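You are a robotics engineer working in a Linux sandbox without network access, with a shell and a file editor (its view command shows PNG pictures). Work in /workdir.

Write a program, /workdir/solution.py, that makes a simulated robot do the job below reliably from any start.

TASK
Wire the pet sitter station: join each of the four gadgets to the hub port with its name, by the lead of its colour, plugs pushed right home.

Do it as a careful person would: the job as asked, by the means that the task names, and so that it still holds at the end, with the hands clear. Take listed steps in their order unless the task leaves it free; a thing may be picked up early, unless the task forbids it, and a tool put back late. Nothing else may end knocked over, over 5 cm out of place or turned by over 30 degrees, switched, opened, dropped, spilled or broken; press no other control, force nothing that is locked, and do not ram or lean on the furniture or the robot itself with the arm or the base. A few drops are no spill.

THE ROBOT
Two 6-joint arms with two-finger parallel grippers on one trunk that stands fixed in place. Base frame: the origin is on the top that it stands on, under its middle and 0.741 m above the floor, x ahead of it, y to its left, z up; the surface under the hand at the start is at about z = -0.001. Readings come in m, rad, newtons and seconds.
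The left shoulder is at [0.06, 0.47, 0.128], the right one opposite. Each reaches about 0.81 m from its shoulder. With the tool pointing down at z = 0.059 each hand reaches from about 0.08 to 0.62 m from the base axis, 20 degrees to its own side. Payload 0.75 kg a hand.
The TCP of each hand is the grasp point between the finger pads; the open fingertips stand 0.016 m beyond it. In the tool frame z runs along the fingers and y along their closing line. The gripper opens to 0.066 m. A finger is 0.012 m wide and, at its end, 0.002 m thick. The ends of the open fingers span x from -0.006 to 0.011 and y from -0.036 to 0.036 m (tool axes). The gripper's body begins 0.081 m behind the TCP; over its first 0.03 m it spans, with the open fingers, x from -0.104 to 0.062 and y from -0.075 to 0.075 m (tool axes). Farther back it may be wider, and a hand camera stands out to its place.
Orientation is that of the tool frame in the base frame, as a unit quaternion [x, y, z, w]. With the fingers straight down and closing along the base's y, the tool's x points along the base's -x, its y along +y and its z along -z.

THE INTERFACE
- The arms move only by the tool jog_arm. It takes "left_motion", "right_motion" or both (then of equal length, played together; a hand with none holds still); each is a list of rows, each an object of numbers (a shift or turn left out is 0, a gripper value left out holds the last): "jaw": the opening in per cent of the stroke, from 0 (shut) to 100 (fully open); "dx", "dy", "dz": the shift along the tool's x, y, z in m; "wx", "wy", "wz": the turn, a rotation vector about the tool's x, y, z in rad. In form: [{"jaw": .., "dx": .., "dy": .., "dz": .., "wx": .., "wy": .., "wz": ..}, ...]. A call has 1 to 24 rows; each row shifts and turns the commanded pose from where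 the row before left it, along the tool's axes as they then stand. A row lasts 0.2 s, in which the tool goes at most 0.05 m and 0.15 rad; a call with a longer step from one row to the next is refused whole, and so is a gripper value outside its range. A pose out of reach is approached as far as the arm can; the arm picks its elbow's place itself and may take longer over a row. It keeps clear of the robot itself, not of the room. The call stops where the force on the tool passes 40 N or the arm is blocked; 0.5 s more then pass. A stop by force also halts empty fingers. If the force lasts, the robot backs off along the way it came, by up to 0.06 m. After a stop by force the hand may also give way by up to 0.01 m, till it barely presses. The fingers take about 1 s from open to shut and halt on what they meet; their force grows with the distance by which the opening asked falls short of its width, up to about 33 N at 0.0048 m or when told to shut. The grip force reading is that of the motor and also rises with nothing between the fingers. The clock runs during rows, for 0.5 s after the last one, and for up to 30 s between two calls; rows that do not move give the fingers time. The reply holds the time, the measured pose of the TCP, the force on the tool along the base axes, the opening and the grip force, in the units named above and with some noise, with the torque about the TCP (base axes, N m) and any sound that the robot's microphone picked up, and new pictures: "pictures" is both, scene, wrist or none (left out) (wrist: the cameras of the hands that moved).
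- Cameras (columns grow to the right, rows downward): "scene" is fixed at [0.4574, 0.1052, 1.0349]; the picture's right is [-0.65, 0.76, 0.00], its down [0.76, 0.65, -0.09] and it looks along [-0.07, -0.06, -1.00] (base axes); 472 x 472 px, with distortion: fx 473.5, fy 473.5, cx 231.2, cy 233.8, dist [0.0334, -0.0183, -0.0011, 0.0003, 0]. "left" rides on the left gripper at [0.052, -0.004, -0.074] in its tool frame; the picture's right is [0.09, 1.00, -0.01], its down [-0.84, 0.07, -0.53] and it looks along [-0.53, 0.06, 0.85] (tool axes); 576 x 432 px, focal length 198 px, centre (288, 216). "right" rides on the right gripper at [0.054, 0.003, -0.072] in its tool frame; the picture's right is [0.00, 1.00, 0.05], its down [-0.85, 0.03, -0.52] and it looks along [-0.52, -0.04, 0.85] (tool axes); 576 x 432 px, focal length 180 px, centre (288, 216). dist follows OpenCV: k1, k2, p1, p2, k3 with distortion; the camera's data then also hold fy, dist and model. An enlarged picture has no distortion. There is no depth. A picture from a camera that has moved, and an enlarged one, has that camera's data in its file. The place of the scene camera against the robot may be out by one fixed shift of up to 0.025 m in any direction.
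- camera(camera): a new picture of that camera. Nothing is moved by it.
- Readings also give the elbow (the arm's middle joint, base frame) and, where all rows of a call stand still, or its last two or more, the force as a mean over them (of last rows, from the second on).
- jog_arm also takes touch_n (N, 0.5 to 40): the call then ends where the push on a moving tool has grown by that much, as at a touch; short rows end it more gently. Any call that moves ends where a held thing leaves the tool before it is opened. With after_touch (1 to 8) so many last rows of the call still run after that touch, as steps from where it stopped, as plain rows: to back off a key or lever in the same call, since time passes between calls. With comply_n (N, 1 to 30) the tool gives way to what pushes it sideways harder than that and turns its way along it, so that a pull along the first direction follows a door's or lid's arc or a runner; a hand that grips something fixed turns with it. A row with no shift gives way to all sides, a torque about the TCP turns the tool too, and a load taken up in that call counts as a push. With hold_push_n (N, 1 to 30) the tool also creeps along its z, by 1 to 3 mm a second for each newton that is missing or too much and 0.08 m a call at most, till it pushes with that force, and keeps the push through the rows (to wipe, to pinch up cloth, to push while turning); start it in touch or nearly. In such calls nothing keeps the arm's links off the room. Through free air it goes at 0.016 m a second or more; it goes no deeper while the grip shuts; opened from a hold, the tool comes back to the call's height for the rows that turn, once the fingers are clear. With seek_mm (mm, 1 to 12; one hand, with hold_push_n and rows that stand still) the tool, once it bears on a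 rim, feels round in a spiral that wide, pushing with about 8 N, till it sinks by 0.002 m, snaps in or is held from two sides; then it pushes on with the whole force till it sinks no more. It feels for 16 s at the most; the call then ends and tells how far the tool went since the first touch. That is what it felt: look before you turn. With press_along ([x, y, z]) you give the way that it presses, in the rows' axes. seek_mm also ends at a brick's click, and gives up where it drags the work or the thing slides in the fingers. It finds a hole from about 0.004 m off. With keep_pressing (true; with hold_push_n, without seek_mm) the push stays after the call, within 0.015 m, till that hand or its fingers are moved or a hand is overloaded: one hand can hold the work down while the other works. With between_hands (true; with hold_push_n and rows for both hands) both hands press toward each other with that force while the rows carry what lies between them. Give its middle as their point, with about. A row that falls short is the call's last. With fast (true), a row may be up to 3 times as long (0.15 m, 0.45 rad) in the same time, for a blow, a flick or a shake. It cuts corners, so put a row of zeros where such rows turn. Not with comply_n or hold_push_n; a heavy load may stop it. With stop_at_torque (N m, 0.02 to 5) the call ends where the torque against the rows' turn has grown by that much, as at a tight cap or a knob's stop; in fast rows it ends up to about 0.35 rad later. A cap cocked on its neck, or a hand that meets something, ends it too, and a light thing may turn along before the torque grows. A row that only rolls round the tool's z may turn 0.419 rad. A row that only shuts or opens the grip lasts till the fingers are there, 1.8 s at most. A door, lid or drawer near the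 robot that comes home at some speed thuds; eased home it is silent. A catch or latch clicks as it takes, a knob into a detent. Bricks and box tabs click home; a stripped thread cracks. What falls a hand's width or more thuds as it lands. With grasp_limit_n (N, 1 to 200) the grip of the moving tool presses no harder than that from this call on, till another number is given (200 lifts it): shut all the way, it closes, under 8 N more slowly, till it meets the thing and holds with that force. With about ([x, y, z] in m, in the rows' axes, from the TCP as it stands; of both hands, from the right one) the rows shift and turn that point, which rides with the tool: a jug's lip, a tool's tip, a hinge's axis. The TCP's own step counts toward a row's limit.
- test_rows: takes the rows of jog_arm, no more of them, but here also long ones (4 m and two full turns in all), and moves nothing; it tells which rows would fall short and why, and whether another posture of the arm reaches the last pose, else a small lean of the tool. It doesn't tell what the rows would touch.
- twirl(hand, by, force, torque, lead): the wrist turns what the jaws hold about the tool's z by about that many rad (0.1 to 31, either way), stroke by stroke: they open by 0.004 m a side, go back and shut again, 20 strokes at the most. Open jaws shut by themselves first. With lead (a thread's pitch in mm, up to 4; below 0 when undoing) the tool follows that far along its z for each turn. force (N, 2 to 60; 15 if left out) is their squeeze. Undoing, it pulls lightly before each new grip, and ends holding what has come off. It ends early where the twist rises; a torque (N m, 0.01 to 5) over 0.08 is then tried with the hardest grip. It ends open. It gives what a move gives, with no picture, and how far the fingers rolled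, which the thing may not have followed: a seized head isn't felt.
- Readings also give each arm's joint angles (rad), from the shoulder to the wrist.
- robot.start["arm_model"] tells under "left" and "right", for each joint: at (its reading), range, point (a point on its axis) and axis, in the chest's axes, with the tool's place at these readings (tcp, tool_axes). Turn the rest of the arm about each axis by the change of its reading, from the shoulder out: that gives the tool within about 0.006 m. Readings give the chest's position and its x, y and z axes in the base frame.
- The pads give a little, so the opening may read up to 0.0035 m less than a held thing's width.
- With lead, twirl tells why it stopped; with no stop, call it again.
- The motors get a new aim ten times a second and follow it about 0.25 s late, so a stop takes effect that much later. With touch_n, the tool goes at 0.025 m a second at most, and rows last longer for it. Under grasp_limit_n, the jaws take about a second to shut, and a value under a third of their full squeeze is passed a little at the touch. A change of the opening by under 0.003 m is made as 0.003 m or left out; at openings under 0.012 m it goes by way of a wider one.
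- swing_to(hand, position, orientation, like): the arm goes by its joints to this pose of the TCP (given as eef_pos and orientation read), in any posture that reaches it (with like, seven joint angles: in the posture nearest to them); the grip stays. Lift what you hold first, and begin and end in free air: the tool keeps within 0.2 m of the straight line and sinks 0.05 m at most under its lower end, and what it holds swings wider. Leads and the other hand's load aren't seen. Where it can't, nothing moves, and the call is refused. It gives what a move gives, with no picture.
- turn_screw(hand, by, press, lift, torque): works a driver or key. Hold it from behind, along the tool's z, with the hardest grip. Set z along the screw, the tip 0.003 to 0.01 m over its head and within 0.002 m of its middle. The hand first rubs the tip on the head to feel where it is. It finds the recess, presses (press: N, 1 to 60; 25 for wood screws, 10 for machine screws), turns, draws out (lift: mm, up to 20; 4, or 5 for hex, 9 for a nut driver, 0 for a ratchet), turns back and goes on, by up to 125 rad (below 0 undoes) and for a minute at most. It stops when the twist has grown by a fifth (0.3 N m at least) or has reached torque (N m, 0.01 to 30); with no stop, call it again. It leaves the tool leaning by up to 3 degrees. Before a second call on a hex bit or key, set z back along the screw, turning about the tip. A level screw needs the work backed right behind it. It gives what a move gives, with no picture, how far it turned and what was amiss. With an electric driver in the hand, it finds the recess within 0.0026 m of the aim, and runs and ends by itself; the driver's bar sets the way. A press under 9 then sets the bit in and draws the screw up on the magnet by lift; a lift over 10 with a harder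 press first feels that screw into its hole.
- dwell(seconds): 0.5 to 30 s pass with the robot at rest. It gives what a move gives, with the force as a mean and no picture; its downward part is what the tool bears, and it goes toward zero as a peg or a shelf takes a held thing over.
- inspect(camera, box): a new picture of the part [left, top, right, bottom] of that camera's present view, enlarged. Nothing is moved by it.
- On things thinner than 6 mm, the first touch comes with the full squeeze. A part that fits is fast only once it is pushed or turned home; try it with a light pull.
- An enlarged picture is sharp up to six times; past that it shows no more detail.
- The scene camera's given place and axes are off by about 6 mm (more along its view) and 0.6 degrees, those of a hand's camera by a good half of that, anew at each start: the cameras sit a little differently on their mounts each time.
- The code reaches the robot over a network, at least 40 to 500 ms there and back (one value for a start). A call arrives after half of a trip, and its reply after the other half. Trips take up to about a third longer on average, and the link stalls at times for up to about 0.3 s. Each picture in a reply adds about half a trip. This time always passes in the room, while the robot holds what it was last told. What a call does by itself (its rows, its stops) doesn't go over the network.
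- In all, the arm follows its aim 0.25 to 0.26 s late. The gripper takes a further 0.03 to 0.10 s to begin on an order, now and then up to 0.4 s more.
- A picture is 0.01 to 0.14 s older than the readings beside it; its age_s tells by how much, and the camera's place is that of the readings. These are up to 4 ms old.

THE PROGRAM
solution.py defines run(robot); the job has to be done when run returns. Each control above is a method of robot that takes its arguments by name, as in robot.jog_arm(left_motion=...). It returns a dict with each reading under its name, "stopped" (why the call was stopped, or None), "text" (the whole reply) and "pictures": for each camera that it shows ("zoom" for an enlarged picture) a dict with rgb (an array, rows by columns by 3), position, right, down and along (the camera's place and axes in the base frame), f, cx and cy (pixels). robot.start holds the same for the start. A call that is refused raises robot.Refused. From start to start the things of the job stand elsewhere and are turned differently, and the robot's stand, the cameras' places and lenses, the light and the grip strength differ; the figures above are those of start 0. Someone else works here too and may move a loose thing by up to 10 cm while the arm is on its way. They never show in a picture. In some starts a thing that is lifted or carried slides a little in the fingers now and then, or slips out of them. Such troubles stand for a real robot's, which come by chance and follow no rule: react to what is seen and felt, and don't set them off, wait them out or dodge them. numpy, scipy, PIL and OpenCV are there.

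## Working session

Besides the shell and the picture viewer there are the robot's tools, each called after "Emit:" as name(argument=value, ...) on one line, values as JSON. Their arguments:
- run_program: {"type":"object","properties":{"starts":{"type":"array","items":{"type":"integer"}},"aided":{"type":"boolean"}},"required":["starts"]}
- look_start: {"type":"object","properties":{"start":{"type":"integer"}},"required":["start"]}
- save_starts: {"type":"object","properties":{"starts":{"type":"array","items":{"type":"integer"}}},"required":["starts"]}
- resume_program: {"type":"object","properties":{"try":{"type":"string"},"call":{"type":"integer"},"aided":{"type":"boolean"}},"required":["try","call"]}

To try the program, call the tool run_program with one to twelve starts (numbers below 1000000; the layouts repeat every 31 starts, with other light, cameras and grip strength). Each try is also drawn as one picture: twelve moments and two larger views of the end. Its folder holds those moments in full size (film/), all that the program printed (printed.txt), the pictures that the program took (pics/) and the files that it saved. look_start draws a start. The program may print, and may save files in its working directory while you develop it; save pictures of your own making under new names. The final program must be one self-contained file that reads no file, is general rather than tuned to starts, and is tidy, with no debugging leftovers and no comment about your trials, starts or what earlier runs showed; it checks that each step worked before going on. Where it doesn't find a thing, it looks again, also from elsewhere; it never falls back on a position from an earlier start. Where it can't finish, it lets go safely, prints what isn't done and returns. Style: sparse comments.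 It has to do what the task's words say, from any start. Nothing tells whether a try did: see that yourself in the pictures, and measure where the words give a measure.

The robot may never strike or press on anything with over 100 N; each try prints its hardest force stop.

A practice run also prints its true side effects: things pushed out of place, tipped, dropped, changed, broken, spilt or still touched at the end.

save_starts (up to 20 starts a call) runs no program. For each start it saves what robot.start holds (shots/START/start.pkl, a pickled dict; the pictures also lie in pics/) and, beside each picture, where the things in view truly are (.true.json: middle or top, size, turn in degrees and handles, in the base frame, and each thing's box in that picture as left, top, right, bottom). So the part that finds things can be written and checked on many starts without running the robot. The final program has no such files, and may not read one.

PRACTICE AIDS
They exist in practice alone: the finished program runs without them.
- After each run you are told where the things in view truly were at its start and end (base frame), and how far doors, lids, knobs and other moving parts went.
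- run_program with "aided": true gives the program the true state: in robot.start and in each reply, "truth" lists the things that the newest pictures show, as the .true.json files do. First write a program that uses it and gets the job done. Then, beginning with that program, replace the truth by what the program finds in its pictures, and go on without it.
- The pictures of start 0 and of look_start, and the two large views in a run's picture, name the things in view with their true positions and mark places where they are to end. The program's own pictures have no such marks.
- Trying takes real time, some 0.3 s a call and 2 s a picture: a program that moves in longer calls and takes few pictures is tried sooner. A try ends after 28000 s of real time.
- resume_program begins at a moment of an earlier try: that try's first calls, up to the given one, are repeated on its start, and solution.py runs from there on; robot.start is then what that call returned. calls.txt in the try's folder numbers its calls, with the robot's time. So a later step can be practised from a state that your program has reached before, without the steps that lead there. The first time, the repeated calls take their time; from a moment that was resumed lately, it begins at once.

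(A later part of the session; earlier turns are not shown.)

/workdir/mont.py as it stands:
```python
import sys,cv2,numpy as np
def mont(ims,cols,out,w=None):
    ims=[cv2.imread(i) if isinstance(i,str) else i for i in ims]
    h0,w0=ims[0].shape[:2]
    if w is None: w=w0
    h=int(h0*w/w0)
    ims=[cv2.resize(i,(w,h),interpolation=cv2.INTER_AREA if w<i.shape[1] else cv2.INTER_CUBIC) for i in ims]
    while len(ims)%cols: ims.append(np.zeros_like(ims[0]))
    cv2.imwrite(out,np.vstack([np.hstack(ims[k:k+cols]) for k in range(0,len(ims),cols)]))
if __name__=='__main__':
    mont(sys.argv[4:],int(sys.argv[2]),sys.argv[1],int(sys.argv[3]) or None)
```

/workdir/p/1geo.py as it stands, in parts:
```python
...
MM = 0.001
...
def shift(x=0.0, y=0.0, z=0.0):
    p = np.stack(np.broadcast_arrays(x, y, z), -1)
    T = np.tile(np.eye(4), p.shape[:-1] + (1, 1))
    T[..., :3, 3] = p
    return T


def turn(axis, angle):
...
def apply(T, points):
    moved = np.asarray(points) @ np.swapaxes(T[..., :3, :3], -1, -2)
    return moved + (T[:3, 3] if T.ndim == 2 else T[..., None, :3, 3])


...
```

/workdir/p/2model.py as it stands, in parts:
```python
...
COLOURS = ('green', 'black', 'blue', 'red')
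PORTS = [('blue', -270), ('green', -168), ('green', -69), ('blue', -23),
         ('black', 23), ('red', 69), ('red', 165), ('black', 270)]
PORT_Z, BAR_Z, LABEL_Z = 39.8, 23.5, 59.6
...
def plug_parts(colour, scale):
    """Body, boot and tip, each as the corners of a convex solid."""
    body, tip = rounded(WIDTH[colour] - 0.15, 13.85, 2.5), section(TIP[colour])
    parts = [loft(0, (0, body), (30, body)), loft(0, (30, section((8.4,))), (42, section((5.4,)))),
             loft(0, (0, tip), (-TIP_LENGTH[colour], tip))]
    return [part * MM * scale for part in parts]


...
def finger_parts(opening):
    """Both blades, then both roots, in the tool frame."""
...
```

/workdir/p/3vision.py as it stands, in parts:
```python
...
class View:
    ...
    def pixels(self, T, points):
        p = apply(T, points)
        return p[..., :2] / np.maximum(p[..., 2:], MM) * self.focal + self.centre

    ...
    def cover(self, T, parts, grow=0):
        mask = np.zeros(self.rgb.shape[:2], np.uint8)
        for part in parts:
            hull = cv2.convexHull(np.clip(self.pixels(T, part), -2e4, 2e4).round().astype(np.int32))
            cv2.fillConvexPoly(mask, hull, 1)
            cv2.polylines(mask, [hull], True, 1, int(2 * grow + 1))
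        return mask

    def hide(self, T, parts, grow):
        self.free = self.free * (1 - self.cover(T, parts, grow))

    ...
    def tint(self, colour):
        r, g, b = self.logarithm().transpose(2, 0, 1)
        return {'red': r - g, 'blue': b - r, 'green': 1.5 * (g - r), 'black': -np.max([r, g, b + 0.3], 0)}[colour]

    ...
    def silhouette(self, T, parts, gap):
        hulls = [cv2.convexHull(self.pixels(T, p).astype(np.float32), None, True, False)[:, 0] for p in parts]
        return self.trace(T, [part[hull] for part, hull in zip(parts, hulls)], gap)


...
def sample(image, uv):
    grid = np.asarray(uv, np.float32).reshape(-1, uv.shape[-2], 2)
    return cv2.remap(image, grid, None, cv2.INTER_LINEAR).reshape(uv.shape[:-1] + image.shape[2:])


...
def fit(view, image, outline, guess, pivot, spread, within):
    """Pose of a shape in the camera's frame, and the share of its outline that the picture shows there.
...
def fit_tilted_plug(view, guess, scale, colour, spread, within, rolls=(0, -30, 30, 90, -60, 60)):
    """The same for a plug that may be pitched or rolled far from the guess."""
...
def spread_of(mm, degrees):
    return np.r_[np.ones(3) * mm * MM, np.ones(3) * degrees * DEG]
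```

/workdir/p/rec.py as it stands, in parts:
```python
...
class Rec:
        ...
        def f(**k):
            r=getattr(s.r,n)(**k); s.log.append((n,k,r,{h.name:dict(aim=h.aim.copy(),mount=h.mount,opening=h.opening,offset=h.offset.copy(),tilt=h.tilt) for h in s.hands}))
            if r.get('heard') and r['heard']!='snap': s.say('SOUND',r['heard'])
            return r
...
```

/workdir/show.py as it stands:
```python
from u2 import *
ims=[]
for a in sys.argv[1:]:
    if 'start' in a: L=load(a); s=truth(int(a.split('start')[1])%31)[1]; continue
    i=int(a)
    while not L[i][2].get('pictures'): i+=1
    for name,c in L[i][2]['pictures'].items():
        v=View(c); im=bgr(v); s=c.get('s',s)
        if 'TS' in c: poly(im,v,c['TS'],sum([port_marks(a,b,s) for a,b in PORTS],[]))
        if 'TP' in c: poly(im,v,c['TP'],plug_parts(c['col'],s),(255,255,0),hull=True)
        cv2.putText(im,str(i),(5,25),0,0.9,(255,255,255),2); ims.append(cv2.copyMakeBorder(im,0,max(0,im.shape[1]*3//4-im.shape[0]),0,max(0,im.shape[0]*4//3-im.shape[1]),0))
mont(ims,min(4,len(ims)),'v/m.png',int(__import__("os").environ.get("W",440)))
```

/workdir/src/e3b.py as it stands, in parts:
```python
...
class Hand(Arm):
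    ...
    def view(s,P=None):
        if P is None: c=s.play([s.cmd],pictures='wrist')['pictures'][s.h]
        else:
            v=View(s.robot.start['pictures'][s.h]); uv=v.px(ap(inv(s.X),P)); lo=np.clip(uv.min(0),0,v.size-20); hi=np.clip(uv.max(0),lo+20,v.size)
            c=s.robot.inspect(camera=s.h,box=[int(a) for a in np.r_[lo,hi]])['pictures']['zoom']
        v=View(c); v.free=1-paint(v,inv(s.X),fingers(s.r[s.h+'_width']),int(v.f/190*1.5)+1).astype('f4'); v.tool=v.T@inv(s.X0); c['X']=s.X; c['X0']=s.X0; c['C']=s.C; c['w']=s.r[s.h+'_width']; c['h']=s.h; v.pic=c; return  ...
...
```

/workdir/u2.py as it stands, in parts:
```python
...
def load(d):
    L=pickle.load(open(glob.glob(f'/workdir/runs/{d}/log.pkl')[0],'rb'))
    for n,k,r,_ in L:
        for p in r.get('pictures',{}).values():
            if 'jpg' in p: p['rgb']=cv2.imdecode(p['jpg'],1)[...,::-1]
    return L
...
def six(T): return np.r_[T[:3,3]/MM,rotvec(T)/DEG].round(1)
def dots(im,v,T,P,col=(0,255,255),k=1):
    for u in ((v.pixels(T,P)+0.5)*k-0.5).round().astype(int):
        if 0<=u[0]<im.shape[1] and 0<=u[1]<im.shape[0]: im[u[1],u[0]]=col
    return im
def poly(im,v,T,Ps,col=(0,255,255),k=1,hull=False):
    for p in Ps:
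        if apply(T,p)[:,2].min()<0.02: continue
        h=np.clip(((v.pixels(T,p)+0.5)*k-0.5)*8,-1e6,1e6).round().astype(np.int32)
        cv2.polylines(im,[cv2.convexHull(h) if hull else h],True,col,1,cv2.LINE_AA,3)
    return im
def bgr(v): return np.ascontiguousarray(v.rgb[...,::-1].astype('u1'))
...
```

```bash
cd /workdir && ./lg -a 021_start14 | awk '($1>=128 && $1<=175)' | grep -E "line|push" | cut -c1-110; W=480 python3 show.py 021_start14 132 134 140 144 262 270 326 336
```

```text
135 #line 0.86 [4.1 0.2 -0.1 -0.2 -1.1 0.1] [1.3 0.8 3.6 -0.3 -7.4 0.3]
135 line0 0.86 [4.1 0.2 -0.1 -0.2 -1.1 0.1] 372
139 #push 4 [2.2 0.9 0.2 -0.7 -2.4 0.7] [5.1 1.7 0.2] 1.00 0.016 [None]
141 #push 7 [2.2 0.9 0.1 -0.6 -2.7 0.8] [4.7 1 -0.1] 1.00 0.017 [None]
143 #push 10 [0.1 0.8 1 -0.1 0 -0.5] [8.3 1.5 0.2] 1.00 0.028 [None]
145 #push 13 [-0.2 0.9 1.2 0.1 -0.1 0.2] [11.1 1.8 0.5] 1.00 0.032 [None]
145 push 2.0,0.9,0.1 4:2.2 7:2.2 10:0.1 13:-0.2 False
156 #line 0.91 [4.2 1.1 -2.8 0.1 -0.5 0.1] [1.6 1.1 3.9 -0.8 -8.7 -0]
159 #line 0.83 [4.2 -0.2 -1.1 -0.1 -0.5 0.1] [1.9 1 4.2 -0.8 -9.1 0.3]
159 line1 0.83 [4.2 -0.2 -1.1 -0.1 -0.5 0.1] 378
163 #push 4 [2 0.7 0.7 -0.4 -1.3 0.9] [2.6 2.3 3.2] 1.00 0.029 [None]
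165 #push 7 [1.7 0.7 0.9 -0.6 -1.3 1.2] [7.5 0.5 2.6] 1.00 0.035 [None]
167 #push 10 [0 0.8 1.1 -0.1 0.2 -0.3] [7.3 2.8 0.7] 1.00 0.042 [None]
169 #push 13 [-0.6 0.8 1.2 0.5 0.9 0.1] [12.7 1.3 4.1] 1.00 0.046 [None]
169 push 2.1,0.7,0.7 4:2.0 7:1.7 10:0.0 13:-0.6 False
```

View /workdir/v/m.png

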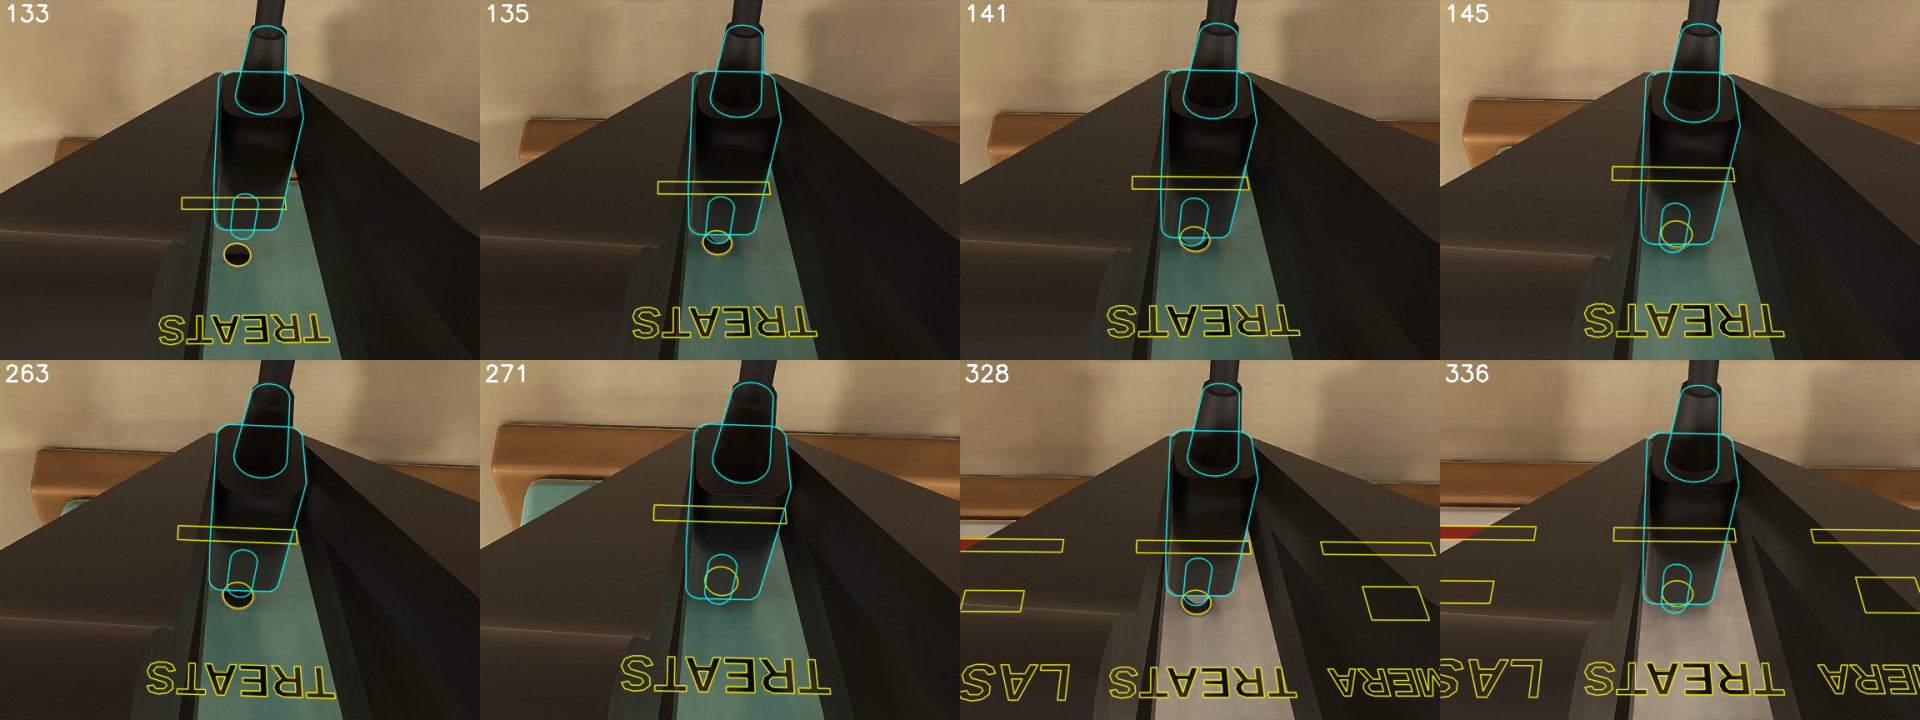

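```bash
cd /workdir && cat > a28.py <<'E'
from u2 import *
ims=[]
for a in sys.argv[1:]:
    if 'start' in a: L=load(a); continue
    i=int(a); n,k,r,h=L[i]; c=list(r['pictures'].values())[0]; v=View(c); H=h[k['camera']]
    v.hide(inv(H['mount']),finger_parts(H['opening']),v.focal/130+1)
    uv=v.pixels(c['TP'],np.vstack(plug_parts(c['col'],c['s']))); lo=np.maximum(uv.min(0)-40,0).astype(int); hi=(uv.max(0)+40).astype(int)
    im=(255*(bgr(v)/255.)**0.5).astype('u1'); a=im.copy()
    poly(im,v,c['TP'],plug_parts(c['col'],c['s']),(255,255,0),hull=True); im[v.free==0,2]+=30
    ims.append(cv2.resize(np.hstack([x[lo[1]:hi[1],lo[0]:hi[0]] for x in(a,im)]),(900,800))); print(v.size,six(H['mount']),six(H['mount']@c['TP']),c['s'])
mont(ims,2,'v/m.png',900)
E
python3 a28.py 021_start14 133 263
```

```text
[576 432] [ 45.6 -11.3 -67.8 -32.2 -28.2  85.1] [-18.2  -0.7  12.2 178.6  -0.3 -22.3] 0.9385756659531855
[576 432] [ 45.6 -11.3 -67.8 -32.2 -28.2  85.1] [-18.7   0.   19.8 174.8   0.3 -32.3] 0.9385756659531855
```

View /workdir/v/m.png

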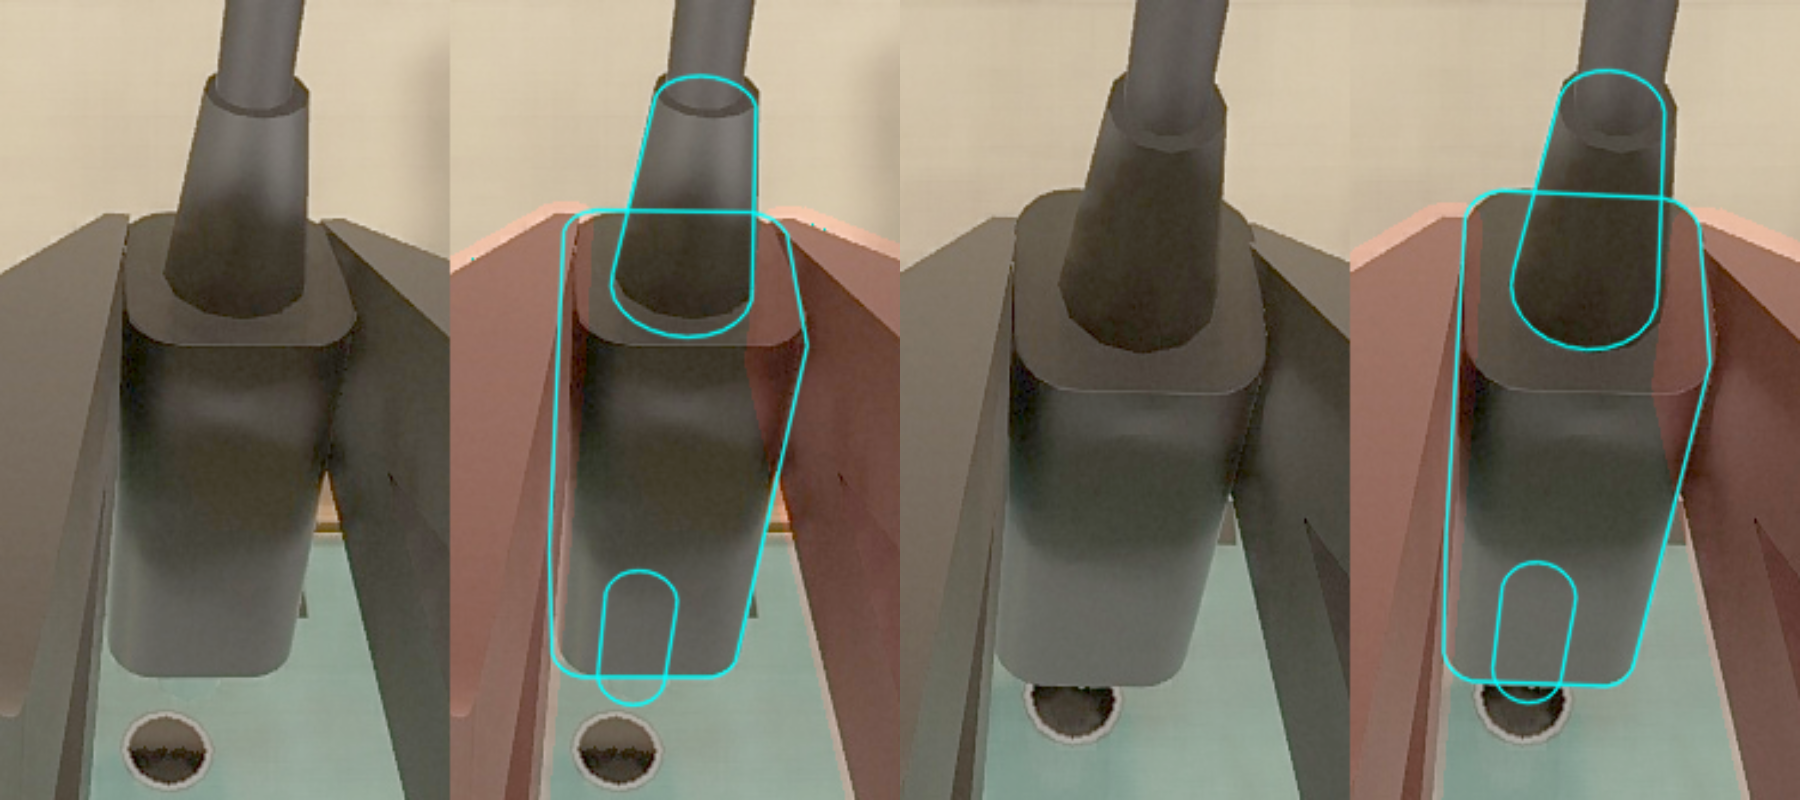

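```bash
cd /workdir && cp -r p old/p021 && cat > a29.py <<'E'
# extract see_tip sequences (pictures with both TP and TS) from runs into a compact file
from u2 import *
out=[]
for d in sorted(glob.glob('runs/0[12][0-9]_start*/log.pkl')):
    if int(d[5:8]) not in (18,19,21): continue
    L=pickle.load(open(d,'rb')); seq=None
    for i,(n,k,r,h) in enumerate(L):
        if 'step' in r: seq=dict(run=d[5:-8],step=r['step'],pics=[],first=None); out.append(seq); snapped=False
        if seq is None: continue
        if r.get('heard')=='snap': snapped=True
        for p in r.get('pictures',{}).values():
            if 'TP' in p and 'TS' in p: seq['pics'].append(dict(p,i=i,snapped=snapped,hand=h[k['camera']]))
            elif 'TP' in p and not seq['pics']: seq['first']=dict(p,i=i,hand=h[k['camera']])
out=[s for s in out if s['pics']]
pickle.dump(out,open('tips.pkl','wb')); print(len(out),sum(len(s['pics']) for s in out))
E
python3 a29.py; cat > a30.py <<'E'
from u2 import *
S=pickle.load(open('tips.pkl','rb'))
def front(p,port,TP=None):
    s=p['s']; P=shift(-0.7*MM,PORTS[port][1]*MM*s,PORT_Z*MM*s); C=inv(p['TS']@P); F=C@(p['TP'] if TP is None else TP)
    ray=C[:3,3]-apply(F,(0,0,0.007)); return F, F[:3,3]-ray*F[2,3]/ray[2]
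if __name__=='__main__':
  for col in COLOURS:
    A=[];B=[];H=[]
    for q in S:
        if q['step']['colour']!=col or not q['pics'][-1]['snapped']: continue
        F,c=front(q['pics'][-1],q['step']['port']); A.append(np.r_[six(F),c[:2]/MM]); B.append(front(q['pics'][-2],q['step']['port'])[1][0]/MM)
        p=q['pics'][2]; H.append(six(shift(-0.023)@q['step']['grip']@p['hand']['mount']@p['TP']@shift(0.023)))
    A=np.array(A);H=np.array(H); print(col,len(A),'\n snapped mean',A.mean(0).round(2),'sd',A.std(0).round(2),'gap range',A[:,6].min().round(1),A[:,6].max().round(1),'\n before',np.sort(B).round(1),'\n held mean',H.mean(0).round(2),'sd',H.std(0).round(2))
E
python3 a30.py; cat runs/0{19,21}_start*/log.txt | grep -oE "in -?[0-9]+/[0-9]+ w[-+0-9.]+" | awk '{split($2,a,"/"); w=substr($3,2)+0; k=a[1]; n[k]++; if (w<-2.2||w>1.5) b[k]++} END{for(k in n) print k,n[k],b[k]+0}' | sort -n
```

```text
155 1792
green 32 
 snapped mean [ 0.15 -0.1  -0.02  6.64 -1.33  0.24  0.14 -0.12] sd [0.74 0.23 0.33 9.86 0.99 0.36 0.58 0.15] gap range -0.7 1.5 
 before [2.  2.3 2.4 2.7 2.8 3.1 3.1 3.6 3.8 3.9 4.  4.  4.1 4.4 4.4 4.7 4.7 5.  5.4 5.4 5.5 5.7 6.1 6.2 6.2 6.8 7.1 7.1 7.2 7.7 8.3 8.6] 
 held mean [-0.36  0.01  1.22  0.45 -2.03 -0.09] sd [1.4  0.24 1.51 1.81 2.66 0.57]
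black 36 
 snapped mean [-0.33 -0.05 -0.45 -3.26 -0.81 -0.3   1.03  0.11] sd [ 1.45  0.59  0.98 11.62  2.83  0.91  4.73  0.39] gap range -1.5 28.8 
 before [-0.3  0.3  2.   2.2  2.2  2.6  2.8  3.1  3.2  3.2  3.2  3.2  3.5  3.6  3.7  3.8  4.   4.1  4.1  4.4  4.4  4.5  4.5  4.5  4.5  4.6  4.6  4.7  4.9  5.1  5.3  5.6  5.8  5.9  7.   9.1] 
 held mean [-0.72 -0.01 -0.15  0.76 -2.18  0.14] sd [1.77 0.25 1.57 3.55 3.16 0.54]
blue 33 
 snapped mean [ 0.24 -0.   -0.07 -0.03 -0.5   0.11  0.32 -0.01] sd [0.61 0.16 0.31 0.84 1.16 0.59 0.41 0.15] gap range -0.2 1.8 
 before [ 1.8  2.2  2.3  2.3  2.4  2.6  2.8  2.9  3.   3.1  3.1  3.2  3.5  3.6  3.6  3.6  3.7  3.9  4.   4.   4.   4.2  4.3  4.5  4.6  4.8  5.   5.6  6.1  6.6  7.2  7.6 10.4] 
 held mean [-2.09  0.02  1.14 -0.74 -2.77  0.08] sd [3.01 0.22 1.49 4.09 3.71 1.15]
red 37 
 snapped mean [ 0.06  0.06  0.08  0.2  -0.48 -0.13 -0.04  0.06] sd [0.4  0.13 0.2  0.58 1.1  0.31 0.25 0.12] gap range -0.5 0.7 
 before [1.3 1.3 1.6 1.9 2.  2.4 2.8 2.8 2.9 3.1 3.2 3.2 3.3 3.4 3.4 3.4 3.4 3.5 3.6 3.7 3.8 4.  4.1 4.2 4.4 4.5 4.7 4.8 5.2 5.4 5.6 5.7 6.  6.4 6.5 6.6 6.8] 
 held mean [-0.93 -0.04  0.12 -0.38 -1.64  0.14] sd [1.02 0.2  1.   1.11 2.08 0.5 ]
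-32 18 2
-20 11 0
-10 21 0
0 169 2
16 21 0
26 74 7
38 25 13
```

```bash
cd /workdir && cat > a31.py <<'E'
from a30 import *
def centred(held):
    """no sideways offset or yaw between the fingers"""
    P=held@shift(0.023)
    P=P@turn('z',-np.arctan(P[1,0]/P[1,1])); P[1,3]=0
    return P@shift(-0.023)
def run(q,mode):
    col=q['step']['colour']; f=q['first']; held=f['hand']['mount']@f['TP']; grip=q['step']['grip']; out=[]
    for p in q['pics']:
        H=p['hand']; p=dict(p,rgb=cv2.imdecode(p['jpg'],1)[...,::-1]); v=View(p); v.hide(inv(H['mount']),finger_parts(H['opening']),v.focal/mode.get('grow',130)+1)
        g=centred(held) if mode.get('c') else held
        if mode.get('z'): g=g@shift(z=-mode['z']*(-(inv(g)@inv(grip)@shift(0.023))[2,3]))
        seen,qu=fit_tilted_plug(v,inv(H['mount'])@g,p['s'],col,spread_of(*mode['sp']),6,(0,))
        held=H['mount']@seen; F,c=front(p,q['step']['port'],seen); out.append(np.r_[six(F),c[0]/MM,qu])
    return np.array(out)
modes=eval(sys.argv[2])
for col in sys.argv[1].split(','):
  Q=[q for q in S if q['step']['colour']==col and q['pics'][-1]['snapped']]
  for m in modes:
    A=np.array([run(q,m)[-1] for q in Q]); print(col,m,'\n mean',A.mean(0).round(2),'sd',A.std(0).round(2),'max',abs(A).max(0).round(1),'minq %.2f'%A[:,-1].min())
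    if col=='black':
        for q in S:
            if q['run']=='021_start14' and q['step']['colour']==col and not q['pics'][-1]['snapped']: print('  14:',run(dict(q,pics=q['pics'][:10]),m)[-1].round(1))
E
time python3 a31.py black "[dict(sp=((3,1,3),(2,5,2))),dict(c=1,sp=((3,.1,2),(2,5,.3))),dict(c=1,z=.3,sp=((3,.1,1),(1,5,.3))),dict(c=1,z=.3,grow=250,sp=((3,.1,1),(1,5,.3))),dict(c=1,z=.5,sp=((2,.05,.5),(1,3,.15)))]"
```

```text
black {'sp': ((3, 1, 3), (2, 5, 2))} 
 mean [-0.32 -0.05 -0.44 -3.26 -0.82 -0.31  1.04  0.82] sd [ 1.44  0.59  0.98 11.62  2.81  0.96  4.72  0.09] max [ 4.3  3.   5.7 30.  16.5  3.7 28.8  1. ] minq 0.54
  14: [32.  -0.9  1.5 -0.2 -1.  -0.3 29.5  0.9]
  14: [ 7.7  0.7  0.9  0.  -0.1  0.2  6.2  1. ]
black {'c': 1, 'sp': ((3, 0.1, 2), (2, 5, 0.3))} 
 mean [-0.28 -0.04 -0.96 -3.15 -2.69 -0.17  1.93  0.79] sd [ 1.13  0.51  2.76 11.98  6.91  1.11  6.45  0.09] max [ 3.1  2.8 15.8 30.  28.8  4.  29.3  1. ] minq 0.52
  14: [27.5 -1.9 -0.6 -0.5  8.4 -0.3 28.5  0.8]
  14: [ 4.   0.1 -0.6  2.2  9.7 -0.6  5.   0.8]
black {'c': 1, 'z': 0.3, 'sp': ((3, 0.1, 1), (1, 5, 0.3))} 
 mean [ 0.14 -0.04 -0.25 -2.99 -1.26 -0.09  1.04  0.77] sd [ 0.76  0.43  0.84 11.61  2.75  1.05  4.18  0.12] max [ 1.6  2.3  4.9 29.8 14.2  3.4 25.6  1. ] minq 0.45
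  14: [27.4 -1.9 -0.7  0.2  8.9 -0.4 28.5  0.8]
  14: [ 3.9  0.1 -0.6  2.   9.8 -0.5  4.9  0.8]
black {'c': 1, 'z': 0.3, 'grow': 250, 'sp': ((3, 0.1, 1), (1, 5, 0.3))} 
 mean [ 0.06 -0.05 -0.32 -3.03 -1.34 -0.11  1.05  0.78] sd [ 0.76  0.43  0.89 11.62  2.74  1.05  4.18  0.12] max [ 1.6  2.3  4.9 29.7 14.2  3.4 25.6  1. ] minq 0.50
  14: [27.3 -1.9 -0.7  0.5  8.8 -0.5 28.5  0.8]
  14: [ 3.9  0.1 -0.7  2.2  9.8 -0.5  5.   0.9]
black {'c': 1, 'z': 0.5, 'sp': ((2, 0.05, 0.5), (1, 3, 0.15))} 
 mean [ 0.27 -0.05 -0.19 -3.05 -1.75  0.02  1.03  0.75] sd [ 1.29  0.51  1.04 11.73  3.46  1.11  4.16  0.12] max [ 4.3  2.3  4.8 29.9 14.3  3.5 25.4  0.9] minq 0.46
  14: [27.  -2.  -0.9  0.5  8.8 -0.3 28.5  0.8]
  14: [ 3.9  0.1 -0.6  2.1 10.1 -0.6  4.9  0.8]
real	2m10.483s
user	2m5.178s
sys	0m5.443s
```

```bash
cd /workdir && cat > a32.py <<'E'
from a30 import *
ims=[]
Q=[q for q in S if q['step']['colour']=='black' and q['pics'][-1]['snapped']]
Q.sort(key=lambda q:-abs(front(q['pics'][-1],q['step']['port'])[0][0,3]))
for q in Q[:6]+Q[10:34:4]:
    c=q['pics'][-1]; v=View(dict(c,rgb=cv2.imdecode(c['jpg'],1)[...,::-1])); H=c['hand']
    uv=v.pixels(c['TP'],np.vstack(plug_parts(c['col'],c['s']))); lo=np.maximum(uv.min(0)-30,0).astype(int); hi=(uv.max(0)+30).astype(int)
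    im=(255*(bgr(v)/255.)**0.55).astype('u1')
    dots(im,v,c['TP'],np.vstack(plug_parts(c['col'],c['s'])[:2]))
    ims.append(cv2.resize(im[lo[1]:hi[1],lo[0]:hi[0]],(300,560))); print(q['run'],c['i'],six(front(c,q['step']['port'])[0]),six(H['mount'])[1])
mont(ims,6,'v/m.png',300)
E
python3 a32.py
```

```text
021_start18 272 [ -4.3  -1.1  -0.6 -21.5  -0.1  -0.2] -10.3
019_start25 163 [-2.7 -0.3 -0.6 -0.6  0.2 -2.1] -4.0
021_start11 266 [-2.6 -0.3 -1.   0.6 -0.9  0.5] -6.3
019_start25 71 [-2.4 -0.  -0.7  0.   0.5 -0.8] -4.0
019_start4 175 [-2.3  0.  -1.1  0.5  1.  -0.5] -2.7
021_start14 277 [ 1.9  0.5  0.5  0.3 -0.1 -0.2] -11.3
021_start29 189 [ 1.6  0.8  0.4 -1.   0.3 -1.7] -8.5
021_start19 286 [-1.3  0.1 -0.7 15.3 -0.2  0.6] 2.9
019_start21 154 [-1.   0.2 -0.5 10.   0.9 -0.3] -4.4
021_start41 269 [-0.7  0.  -0.3  1.2 -0.7 -0.6] 3.7
021_start17 219 [ 0.5  0.3 -0.4 10.5  0.8 -0.3] -1.1
019_start0 63 [-0.3 -0.  -0.5  5.5 -0.2  0.6] -4.3
```

View /workdir/v/m.png

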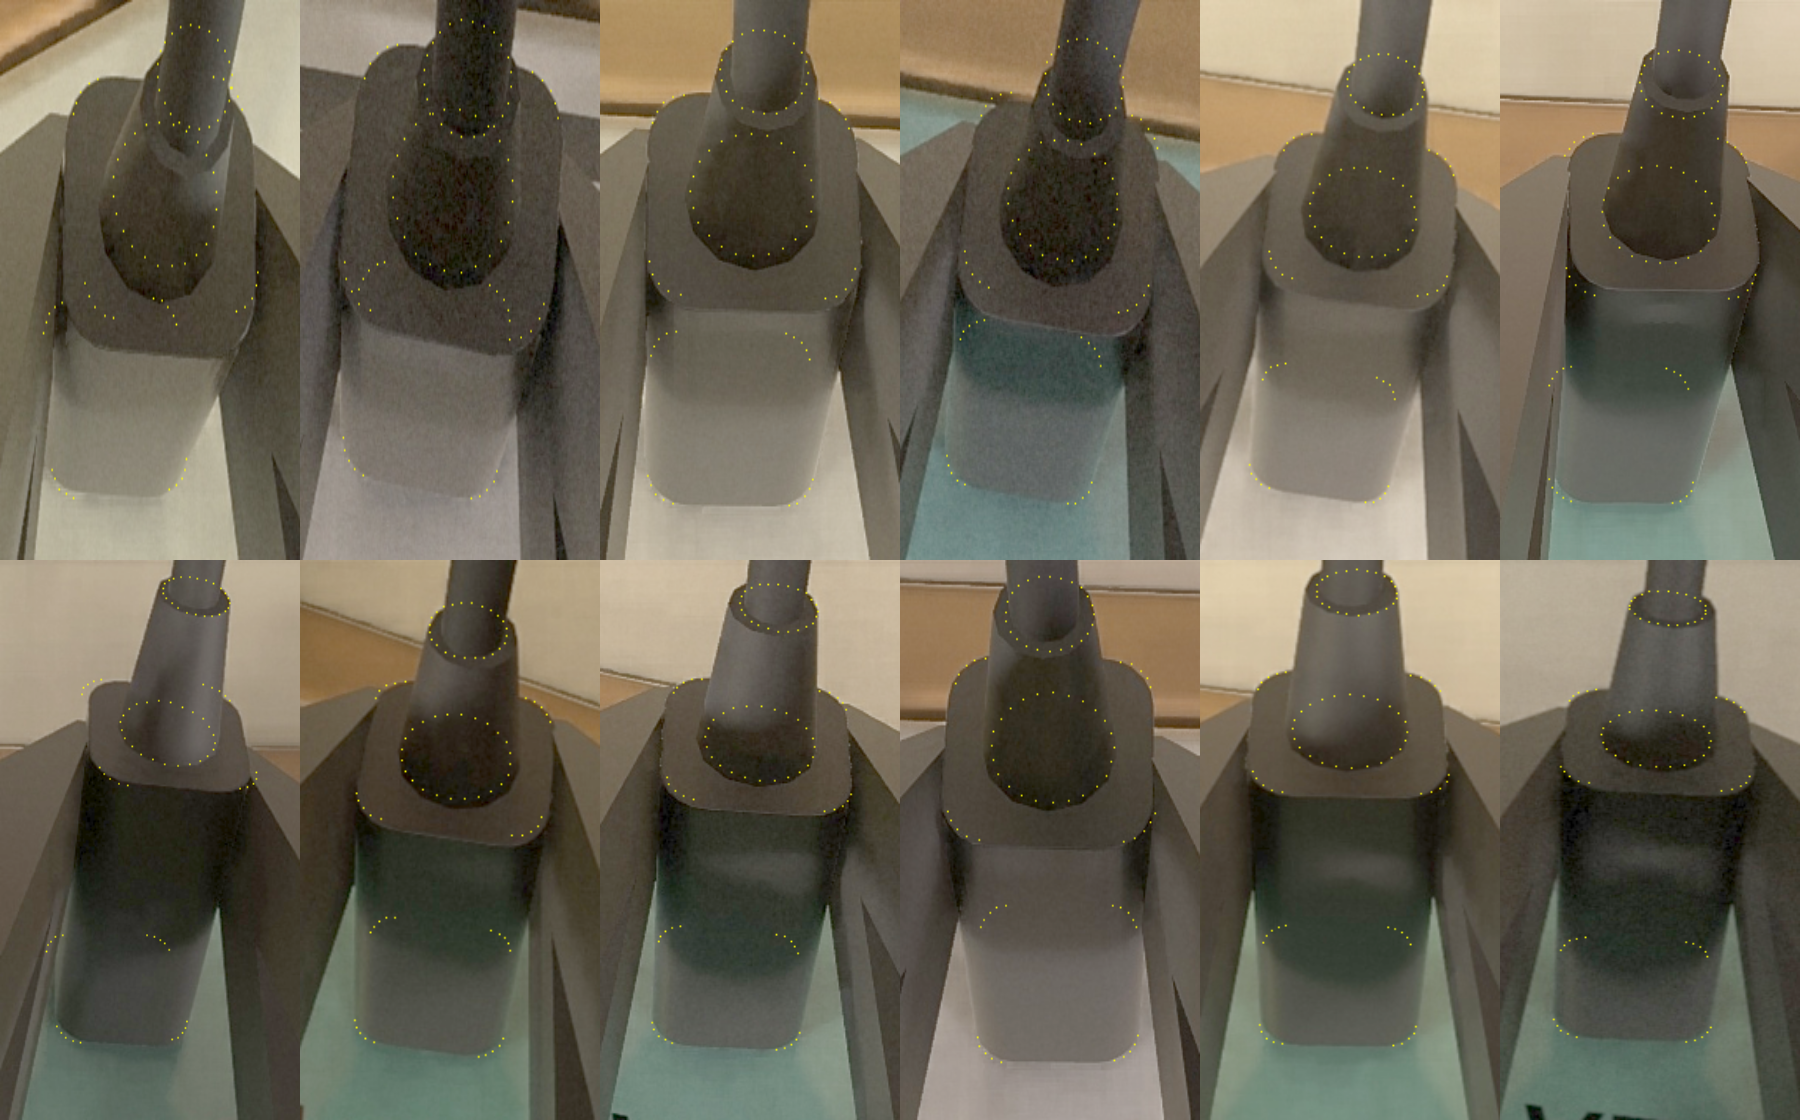

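```bash
cd /workdir && cat > a33.py <<'E'
from a30 import *
import u2
def centred(held):
    P=held@shift(0.023)
    P=P@turn('z',-np.arctan(P[1,0]/P[1,1])); P[1,3]=0
    return P@shift(-0.023)
MODE={}
def fit_plug(view, guess, scale, colour, spread, within):
    body, boot, _ = plug_parts(colour, scale)
    def outline(T, gap, fine):
        found = []
        for part, other in ((body, boot), (boot, body)):
            points, normals = view.silhouette(T, [part], gap)
            outer = sample(view.cover(T, [other], 1), view.pixels(T, points)) == 0
            if MODE.get('boot') and part is boot and fine and inv(T)[0,3]>0.045: outer[:]=True
            outer &= (points[:, 0] < 41 * MM * scale) | (MODE.get('end',0)*abs(points[:,1])>2.2*MM*scale)
            found.append((points[outer], normals[outer]))
        if MODE.get('rear') and fine and inv(T)[0,3]>0.045:
            points, normals = view.silhouette(T, [body[20:]], gap)
            top=points[:,2]>6*MM*scale
            found+=[(points[top],normals[top]*np.where(np.arange(top.sum())%2,1,-1)[:,None])]
        return [np.vstack(column) for column in zip(*found)]
    return fit(view, view.tint(colour)*MODE.get('gain',1), outline, guess, np.array([0.015, 0, 0]), spread, within)
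u2.fit_plug=fit_plug
def run(q,mode):
    MODE.clear(); MODE.update(mode)
    col=q['step']['colour']; f=q['first']; held=f['hand']['mount']@f['TP']; grip=q['step']['grip']; out=[]
    for p in q['pics']:
        H=p['hand']; p=dict(p,rgb=cv2.imdecode(p['jpg'],1)[...,::-1]); v=View(p); v.hide(inv(H['mount']),finger_parts(H['opening']),v.focal/mode.get('grow',130)+1)
        g=centred(held) if mode.get('c') else held
        if mode.get('z'): g=g@shift(z=mode['z']*(inv(g)@inv(grip)@shift(0.023))[2,3])
        seen,qu=(fit_plug if mode.get('flat') else lambda *a:fit_tilted_plug(*a,(0,)))(v,inv(H['mount'])@g,p['s'],col,spread_of(*mode['sp']),6)
        held=H['mount']@seen; F,c=front(p,q['step']['port'],seen); out.append(np.r_[six(F),c[0]/MM,qu])
    return np.array(out)
modes=eval(sys.argv[2])
for col in sys.argv[1].split(','):
  Q=[q for q in S if q['step']['colour']==col and q['pics'][-1]['snapped']]
  for m in modes:
    R=[run(q,m) for q in Q]; A=np.array([r[-1] for r in R])[:,[0,1,2,4,5,6,7]]; w=abs(A[:,2]).argmax(); print(col,m,'\n med',np.median(abs(A),0).round(2),'p90',np.percentile(abs(A),90,0).round(2),'max',abs(A).max(0).round(1),'minq %.2f'%min(r[:,-1].min() for r in R),Q[w]['run'],Q[w]['pics'][-1]['i'])
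    if col=='black':
        q=[q for q in S if q['run']=='021_start14' and q['step']['colour']==col and not q['pics'][-1]['snapped']][1]; print('  14:',run(dict(q,pics=q['pics'][:10]),m)[-1].round(1))
E
(python3 a33.py black "[dict(sp=((3,1,3),(2,5,2))),dict(boot=1,rear=1,gain=1.5,sp=((3,1,3),(2,5,2))),dict(boot=1,rear=1,gain=1.5,end=1,c=1,z=.3,sp=((3,.3,1.5),(1.5,5,.6)))]" > o1.txt &
python3 a33.py black "[dict(boot=1,gain=1.5,c=1,z=.3,sp=((3,.3,1.5),(1.5,5,.6))),dict(boot=1,rear=1,gain=2,c=1,z=.3,sp=((3,.3,1.5),(1.5,5,.6))),dict(flat=1,boot=1,rear=1,gain=1.5,grow=250,c=1,z=.3,sp=((3,.3,1.5),(1.5,5,.6)))]" > o2.txt; wait); cat o1.txt o2.txt
```

```text
black {'sp': ((3, 1, 3), (2, 5, 2))} 
 med [0.85 0.2  0.4  0.6  0.5  0.47 0.84] p90 [2.2  0.55 0.85 1.9  1.55 1.12 0.9 ] max [ 4.3  3.   5.7 16.5  3.7 28.8  1. ] minq 0.54 019_start2 293
  14: [ 7.7  0.7  0.9  0.  -0.1  0.2  6.2  1. ]
black {'boot': 1, 'rear': 1, 'gain': 1.5, 'sp': ((3, 1, 3), (2, 5, 2))} 
 med [0.6  0.2  0.2  2.   0.65 0.42 0.78] p90 [2.7  1.   0.95 4.1  1.65 1.13 0.83] max [ 5.8  1.4 10.  30.8  3.3  3.9  0.9] minq 0.53 019_start2 136
  14: [ 7.3  0.8  1.1  1.4  4.6 -0.8  5.6  0.8]
black {'boot': 1, 'rear': 1, 'gain': 1.5, 'end': 1, 'c': 1, 'z': 0.3, 'sp': ((3, 0.3, 1.5), (1.5, 5, 0.6))} 
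 med [0.7  0.2  0.2  1.95 0.5  0.4  0.75] p90 [1.8  0.55 0.7  3.8  1.   1.13 0.81] max [ 4.2  1.   7.3 22.1  3.2  2.7  0.8] minq 0.51 019_start16 251
  14: [ 6.5  0.5  0.6 -0.5  5.3 -0.4  5.6  0.9]
black {'boot': 1, 'gain': 1.5, 'c': 1, 'z': 0.3, 'sp': ((3, 0.3, 1.5), (1.5, 5, 0.6))} 
 med [0.75 0.2  0.2  2.05 0.45 0.39 0.82] p90 [1.7  0.4  0.55 4.1  1.   1.17 0.9 ] max [4.  1.  0.9 7.  3.1 1.9 0.9] minq 0.52 019_start25 71
  14: [ 5.8  0.5  0.2  2.3  5.7 -0.8  5.5  0.9]
black {'boot': 1, 'rear': 1, 'gain': 2, 'c': 1, 'z': 0.3, 'sp': ((3, 0.3, 1.5), (1.5, 5, 0.6))} 
 med [0.6  0.15 0.2  2.1  0.45 0.4  0.8 ] p90 [1.7  0.5  0.5  4.4  1.   1.21 0.85] max [ 4.   0.9  7.4 25.6  3.1  3.2  0.9] minq 0.55 019_start2 136
  14: [ 5.3  0.4 -0.   1.9  6.4 -0.7  5.4  0.9]
black {'flat': 1, 'boot': 1, 'rear': 1, 'gain': 1.5, 'grow': 250, 'c': 1, 'z': 0.3, 'sp': ((3, 0.3, 1.5), (1.5, 5, 0.6))} 
 med [0.45 0.1  0.2  1.95 0.45 0.4  0.78] p90 [1.4  0.35 0.4  3.05 1.   1.   0.82] max [3.1 0.9 0.5 4.8 3.1 1.9 0.9] minq 0.55 021_start23 527
  14: [ 4.9  0.3 -0.3  1.8  6.7 -0.7  5.4  0.8]
```

```bash
cd /workdir && sed -i "s/    def outline(T, gap, fine):/    boot=loft(0,(30,section((MODE.get('d',8.4),))),(42,section((MODE.get('e',5.4),))))*MM*scale\n    def outline(T, gap, fine):/; s/print(col,m,'\\\\n med'/print(col,{k:v for k,v in m.items() if k not in('flat','c','z')},'mean',A.mean(0).round(1)[[0,2,3]],'\\\\n med'/" a33.py && B="flat=1,c=1,z=.3,sp=((3,.3,1.5),(1.5,5,.6))" && (python3 a33.py black "[dict($B,grow=250),dict($B,grow=250,gain=1.5),dict($B,grow=250,gain=1.5,rear=1),dict($B,boot=1,gain=1.5,grow=250,d=8.8),dict($B,boot=1,rear=1,gain=1.5,grow=250,d=8.8),dict($B,boot=1,rear=1,gain=1.5,grow=250,d=8.1)]" > o1.txt &
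python3 a33.py green,blue,red "[dict(flat=1,sp=((3,1,3),(2,5,2))),dict($B,grow=250)]" > o2.txt; wait); cat o1.txt o2.txt | sed "s/'sp': ((3, 0.3, 1.5), (1.5, 5, 0.6)), //"
```

```text
black {'grow': 250} mean [-0.1 -0.2 -0.5] 
 med [0.6  0.1  0.3  0.9  0.5  0.3  0.82] p90 [1.5  0.3  0.6  2.45 1.05 1.   0.9 ] max [1.9 0.4 0.8 4.4 3.1 1.8 1. ] minq 0.51 019_start4 175
  14: [ 4.1  0.2 -0.6  2.3  8.8 -0.5  5.1  0.8]
black {'grow': 250, 'gain': 1.5} mean [-0.2 -0.3 -0.5] 
 med [0.6  0.1  0.3  0.95 0.5  0.3  0.86] p90 [1.6  0.3  0.7  2.45 1.05 1.   0.95] max [2.  0.4 0.9 4.4 3.1 1.8 1. ] minq 0.62 019_start4 175
  14: [ 4.1  0.2 -0.6  2.2  8.8 -0.5  5.1  0.8]
black {'grow': 250, 'gain': 1.5, 'rear': 1} mean [ 0.2 -0.2 -1.2] 
 med [0.3  0.1  0.2  1.4  0.5  0.39 0.79] p90 [1.   0.3  0.4  2.7  1.1  1.02 0.86] max [2.5 0.9 0.5 4.1 3.2 1.9 0.9] minq 0.55 019_start4 67
  14: [ 4.5  0.2 -0.6  1.7  7.3 -0.3  5.3  0.8]
black {'boot': 1, 'gain': 1.5, 'grow': 250, 'd': 8.8} mean [ 0.3 -0.1 -1.1] 
 med [0.4  0.1  0.2  1.5  0.4  0.34 0.85] p90 [1.05 0.25 0.35 3.1  1.15 0.99 0.92] max [2.1 0.7 0.6 4.6 3.  1.8 1. ] minq 0.56 021_start40 260
  14: [ 4.7  0.2 -0.4  0.8  7.2 -0.5  5.3  0.9]
black {'boot': 1, 'rear': 1, 'gain': 1.5, 'grow': 250, 'd': 8.8} mean [ 0.3 -0.  -1. ] 
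 med [0.3  0.1  0.2  1.6  0.4  0.36 0.79] p90 [1.   0.3  0.3  3.1  1.15 0.96 0.87] max [2.1 0.7 0.8 6.  3.  1.9 1. ] minq 0.56 021_start40 138
  14: [ 4.8  0.3 -0.3  1.1  7.1 -0.6  5.3  0.9]
black {'boot': 1, 'rear': 1, 'gain': 1.5, 'grow': 250, 'd': 8.1} mean [ 0.7  0.  -1.8] 
 med [0.5  0.1  0.2  2.1  0.45 0.4  0.72] p90 [1.5  0.3  0.4  3.5  1.05 1.19 0.78] max [3.5 1.  0.5 7.7 3.1 1.9 0.8] minq 0.55 021_start18 139
  14: [ 4.7  0.3 -0.4  1.2  6.7 -0.7  5.4  0.6]
green {'sp': ((3, 1, 3), (2, 5, 2))} mean [ 0.1  0.1 -1.1] 
 med [0.5  0.3  0.3  1.25 0.4  0.52 0.87] p90 [1.79 0.59 1.17 3.07 0.9  1.08 0.91] max [5.  1.3 2.3 5.6 1.3 1.6 1. ] minq 0.55 019_start25 422
green {'grow': 250} mean [-0.2 -0.2 -0.5] 
 med [0.5  0.2  0.25 0.8  0.55 0.47 0.85] p90 [1.29 0.4  0.5  2.46 1.1  1.02 0.91] max [2.4 0.9 1.4 3.1 1.9 1.9 0.9] minq 0.45 021_start14 787
blue {'sp': ((3, 1, 3), (2, 5, 2))} mean [ 0.  -0.2 -0. ] 
 med [0.5  0.1  0.3  1.   0.4  0.24 0.87] p90 [1.18 0.28 0.6  2.64 0.98 0.51 0.9 ] max [1.7 0.4 0.7 3.  1.4 1.8 0.9] minq 0.73 019_start16 342
blue {'grow': 250} mean [-0.1 -0.2  0.4] 
 med [0.6  0.1  0.4  0.9  0.3  0.23 0.86] p90 [1.08 0.2  0.6  2.68 1.1  0.52 0.91] max [1.5 0.4 0.8 4.4 2.7 1.7 0.9] minq 0.32 021_start18 470
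red {'sp': ((3, 1, 3), (2, 5, 2))} mean [-0.2 -0.1 -0. ] 
 med [0.4  0.1  0.1  0.6  0.3  0.19 0.89] p90 [0.6  0.2  0.4  1.84 0.7  0.41 0.92] max [1.8 0.3 0.6 3.1 1.1 0.7 0.9] minq 0.71 021_start27 910
red {'grow': 250} mean [-0.2 -0.1  0. ] 
 med [0.4  0.1  0.2  0.5  0.4  0.19 0.89] p90 [0.6  0.3  0.3  1.92 1.04 0.35 0.92] max [1.1 0.4 0.5 3.  1.3 0.6 0.9] minq 0.72 021_start17 991
```

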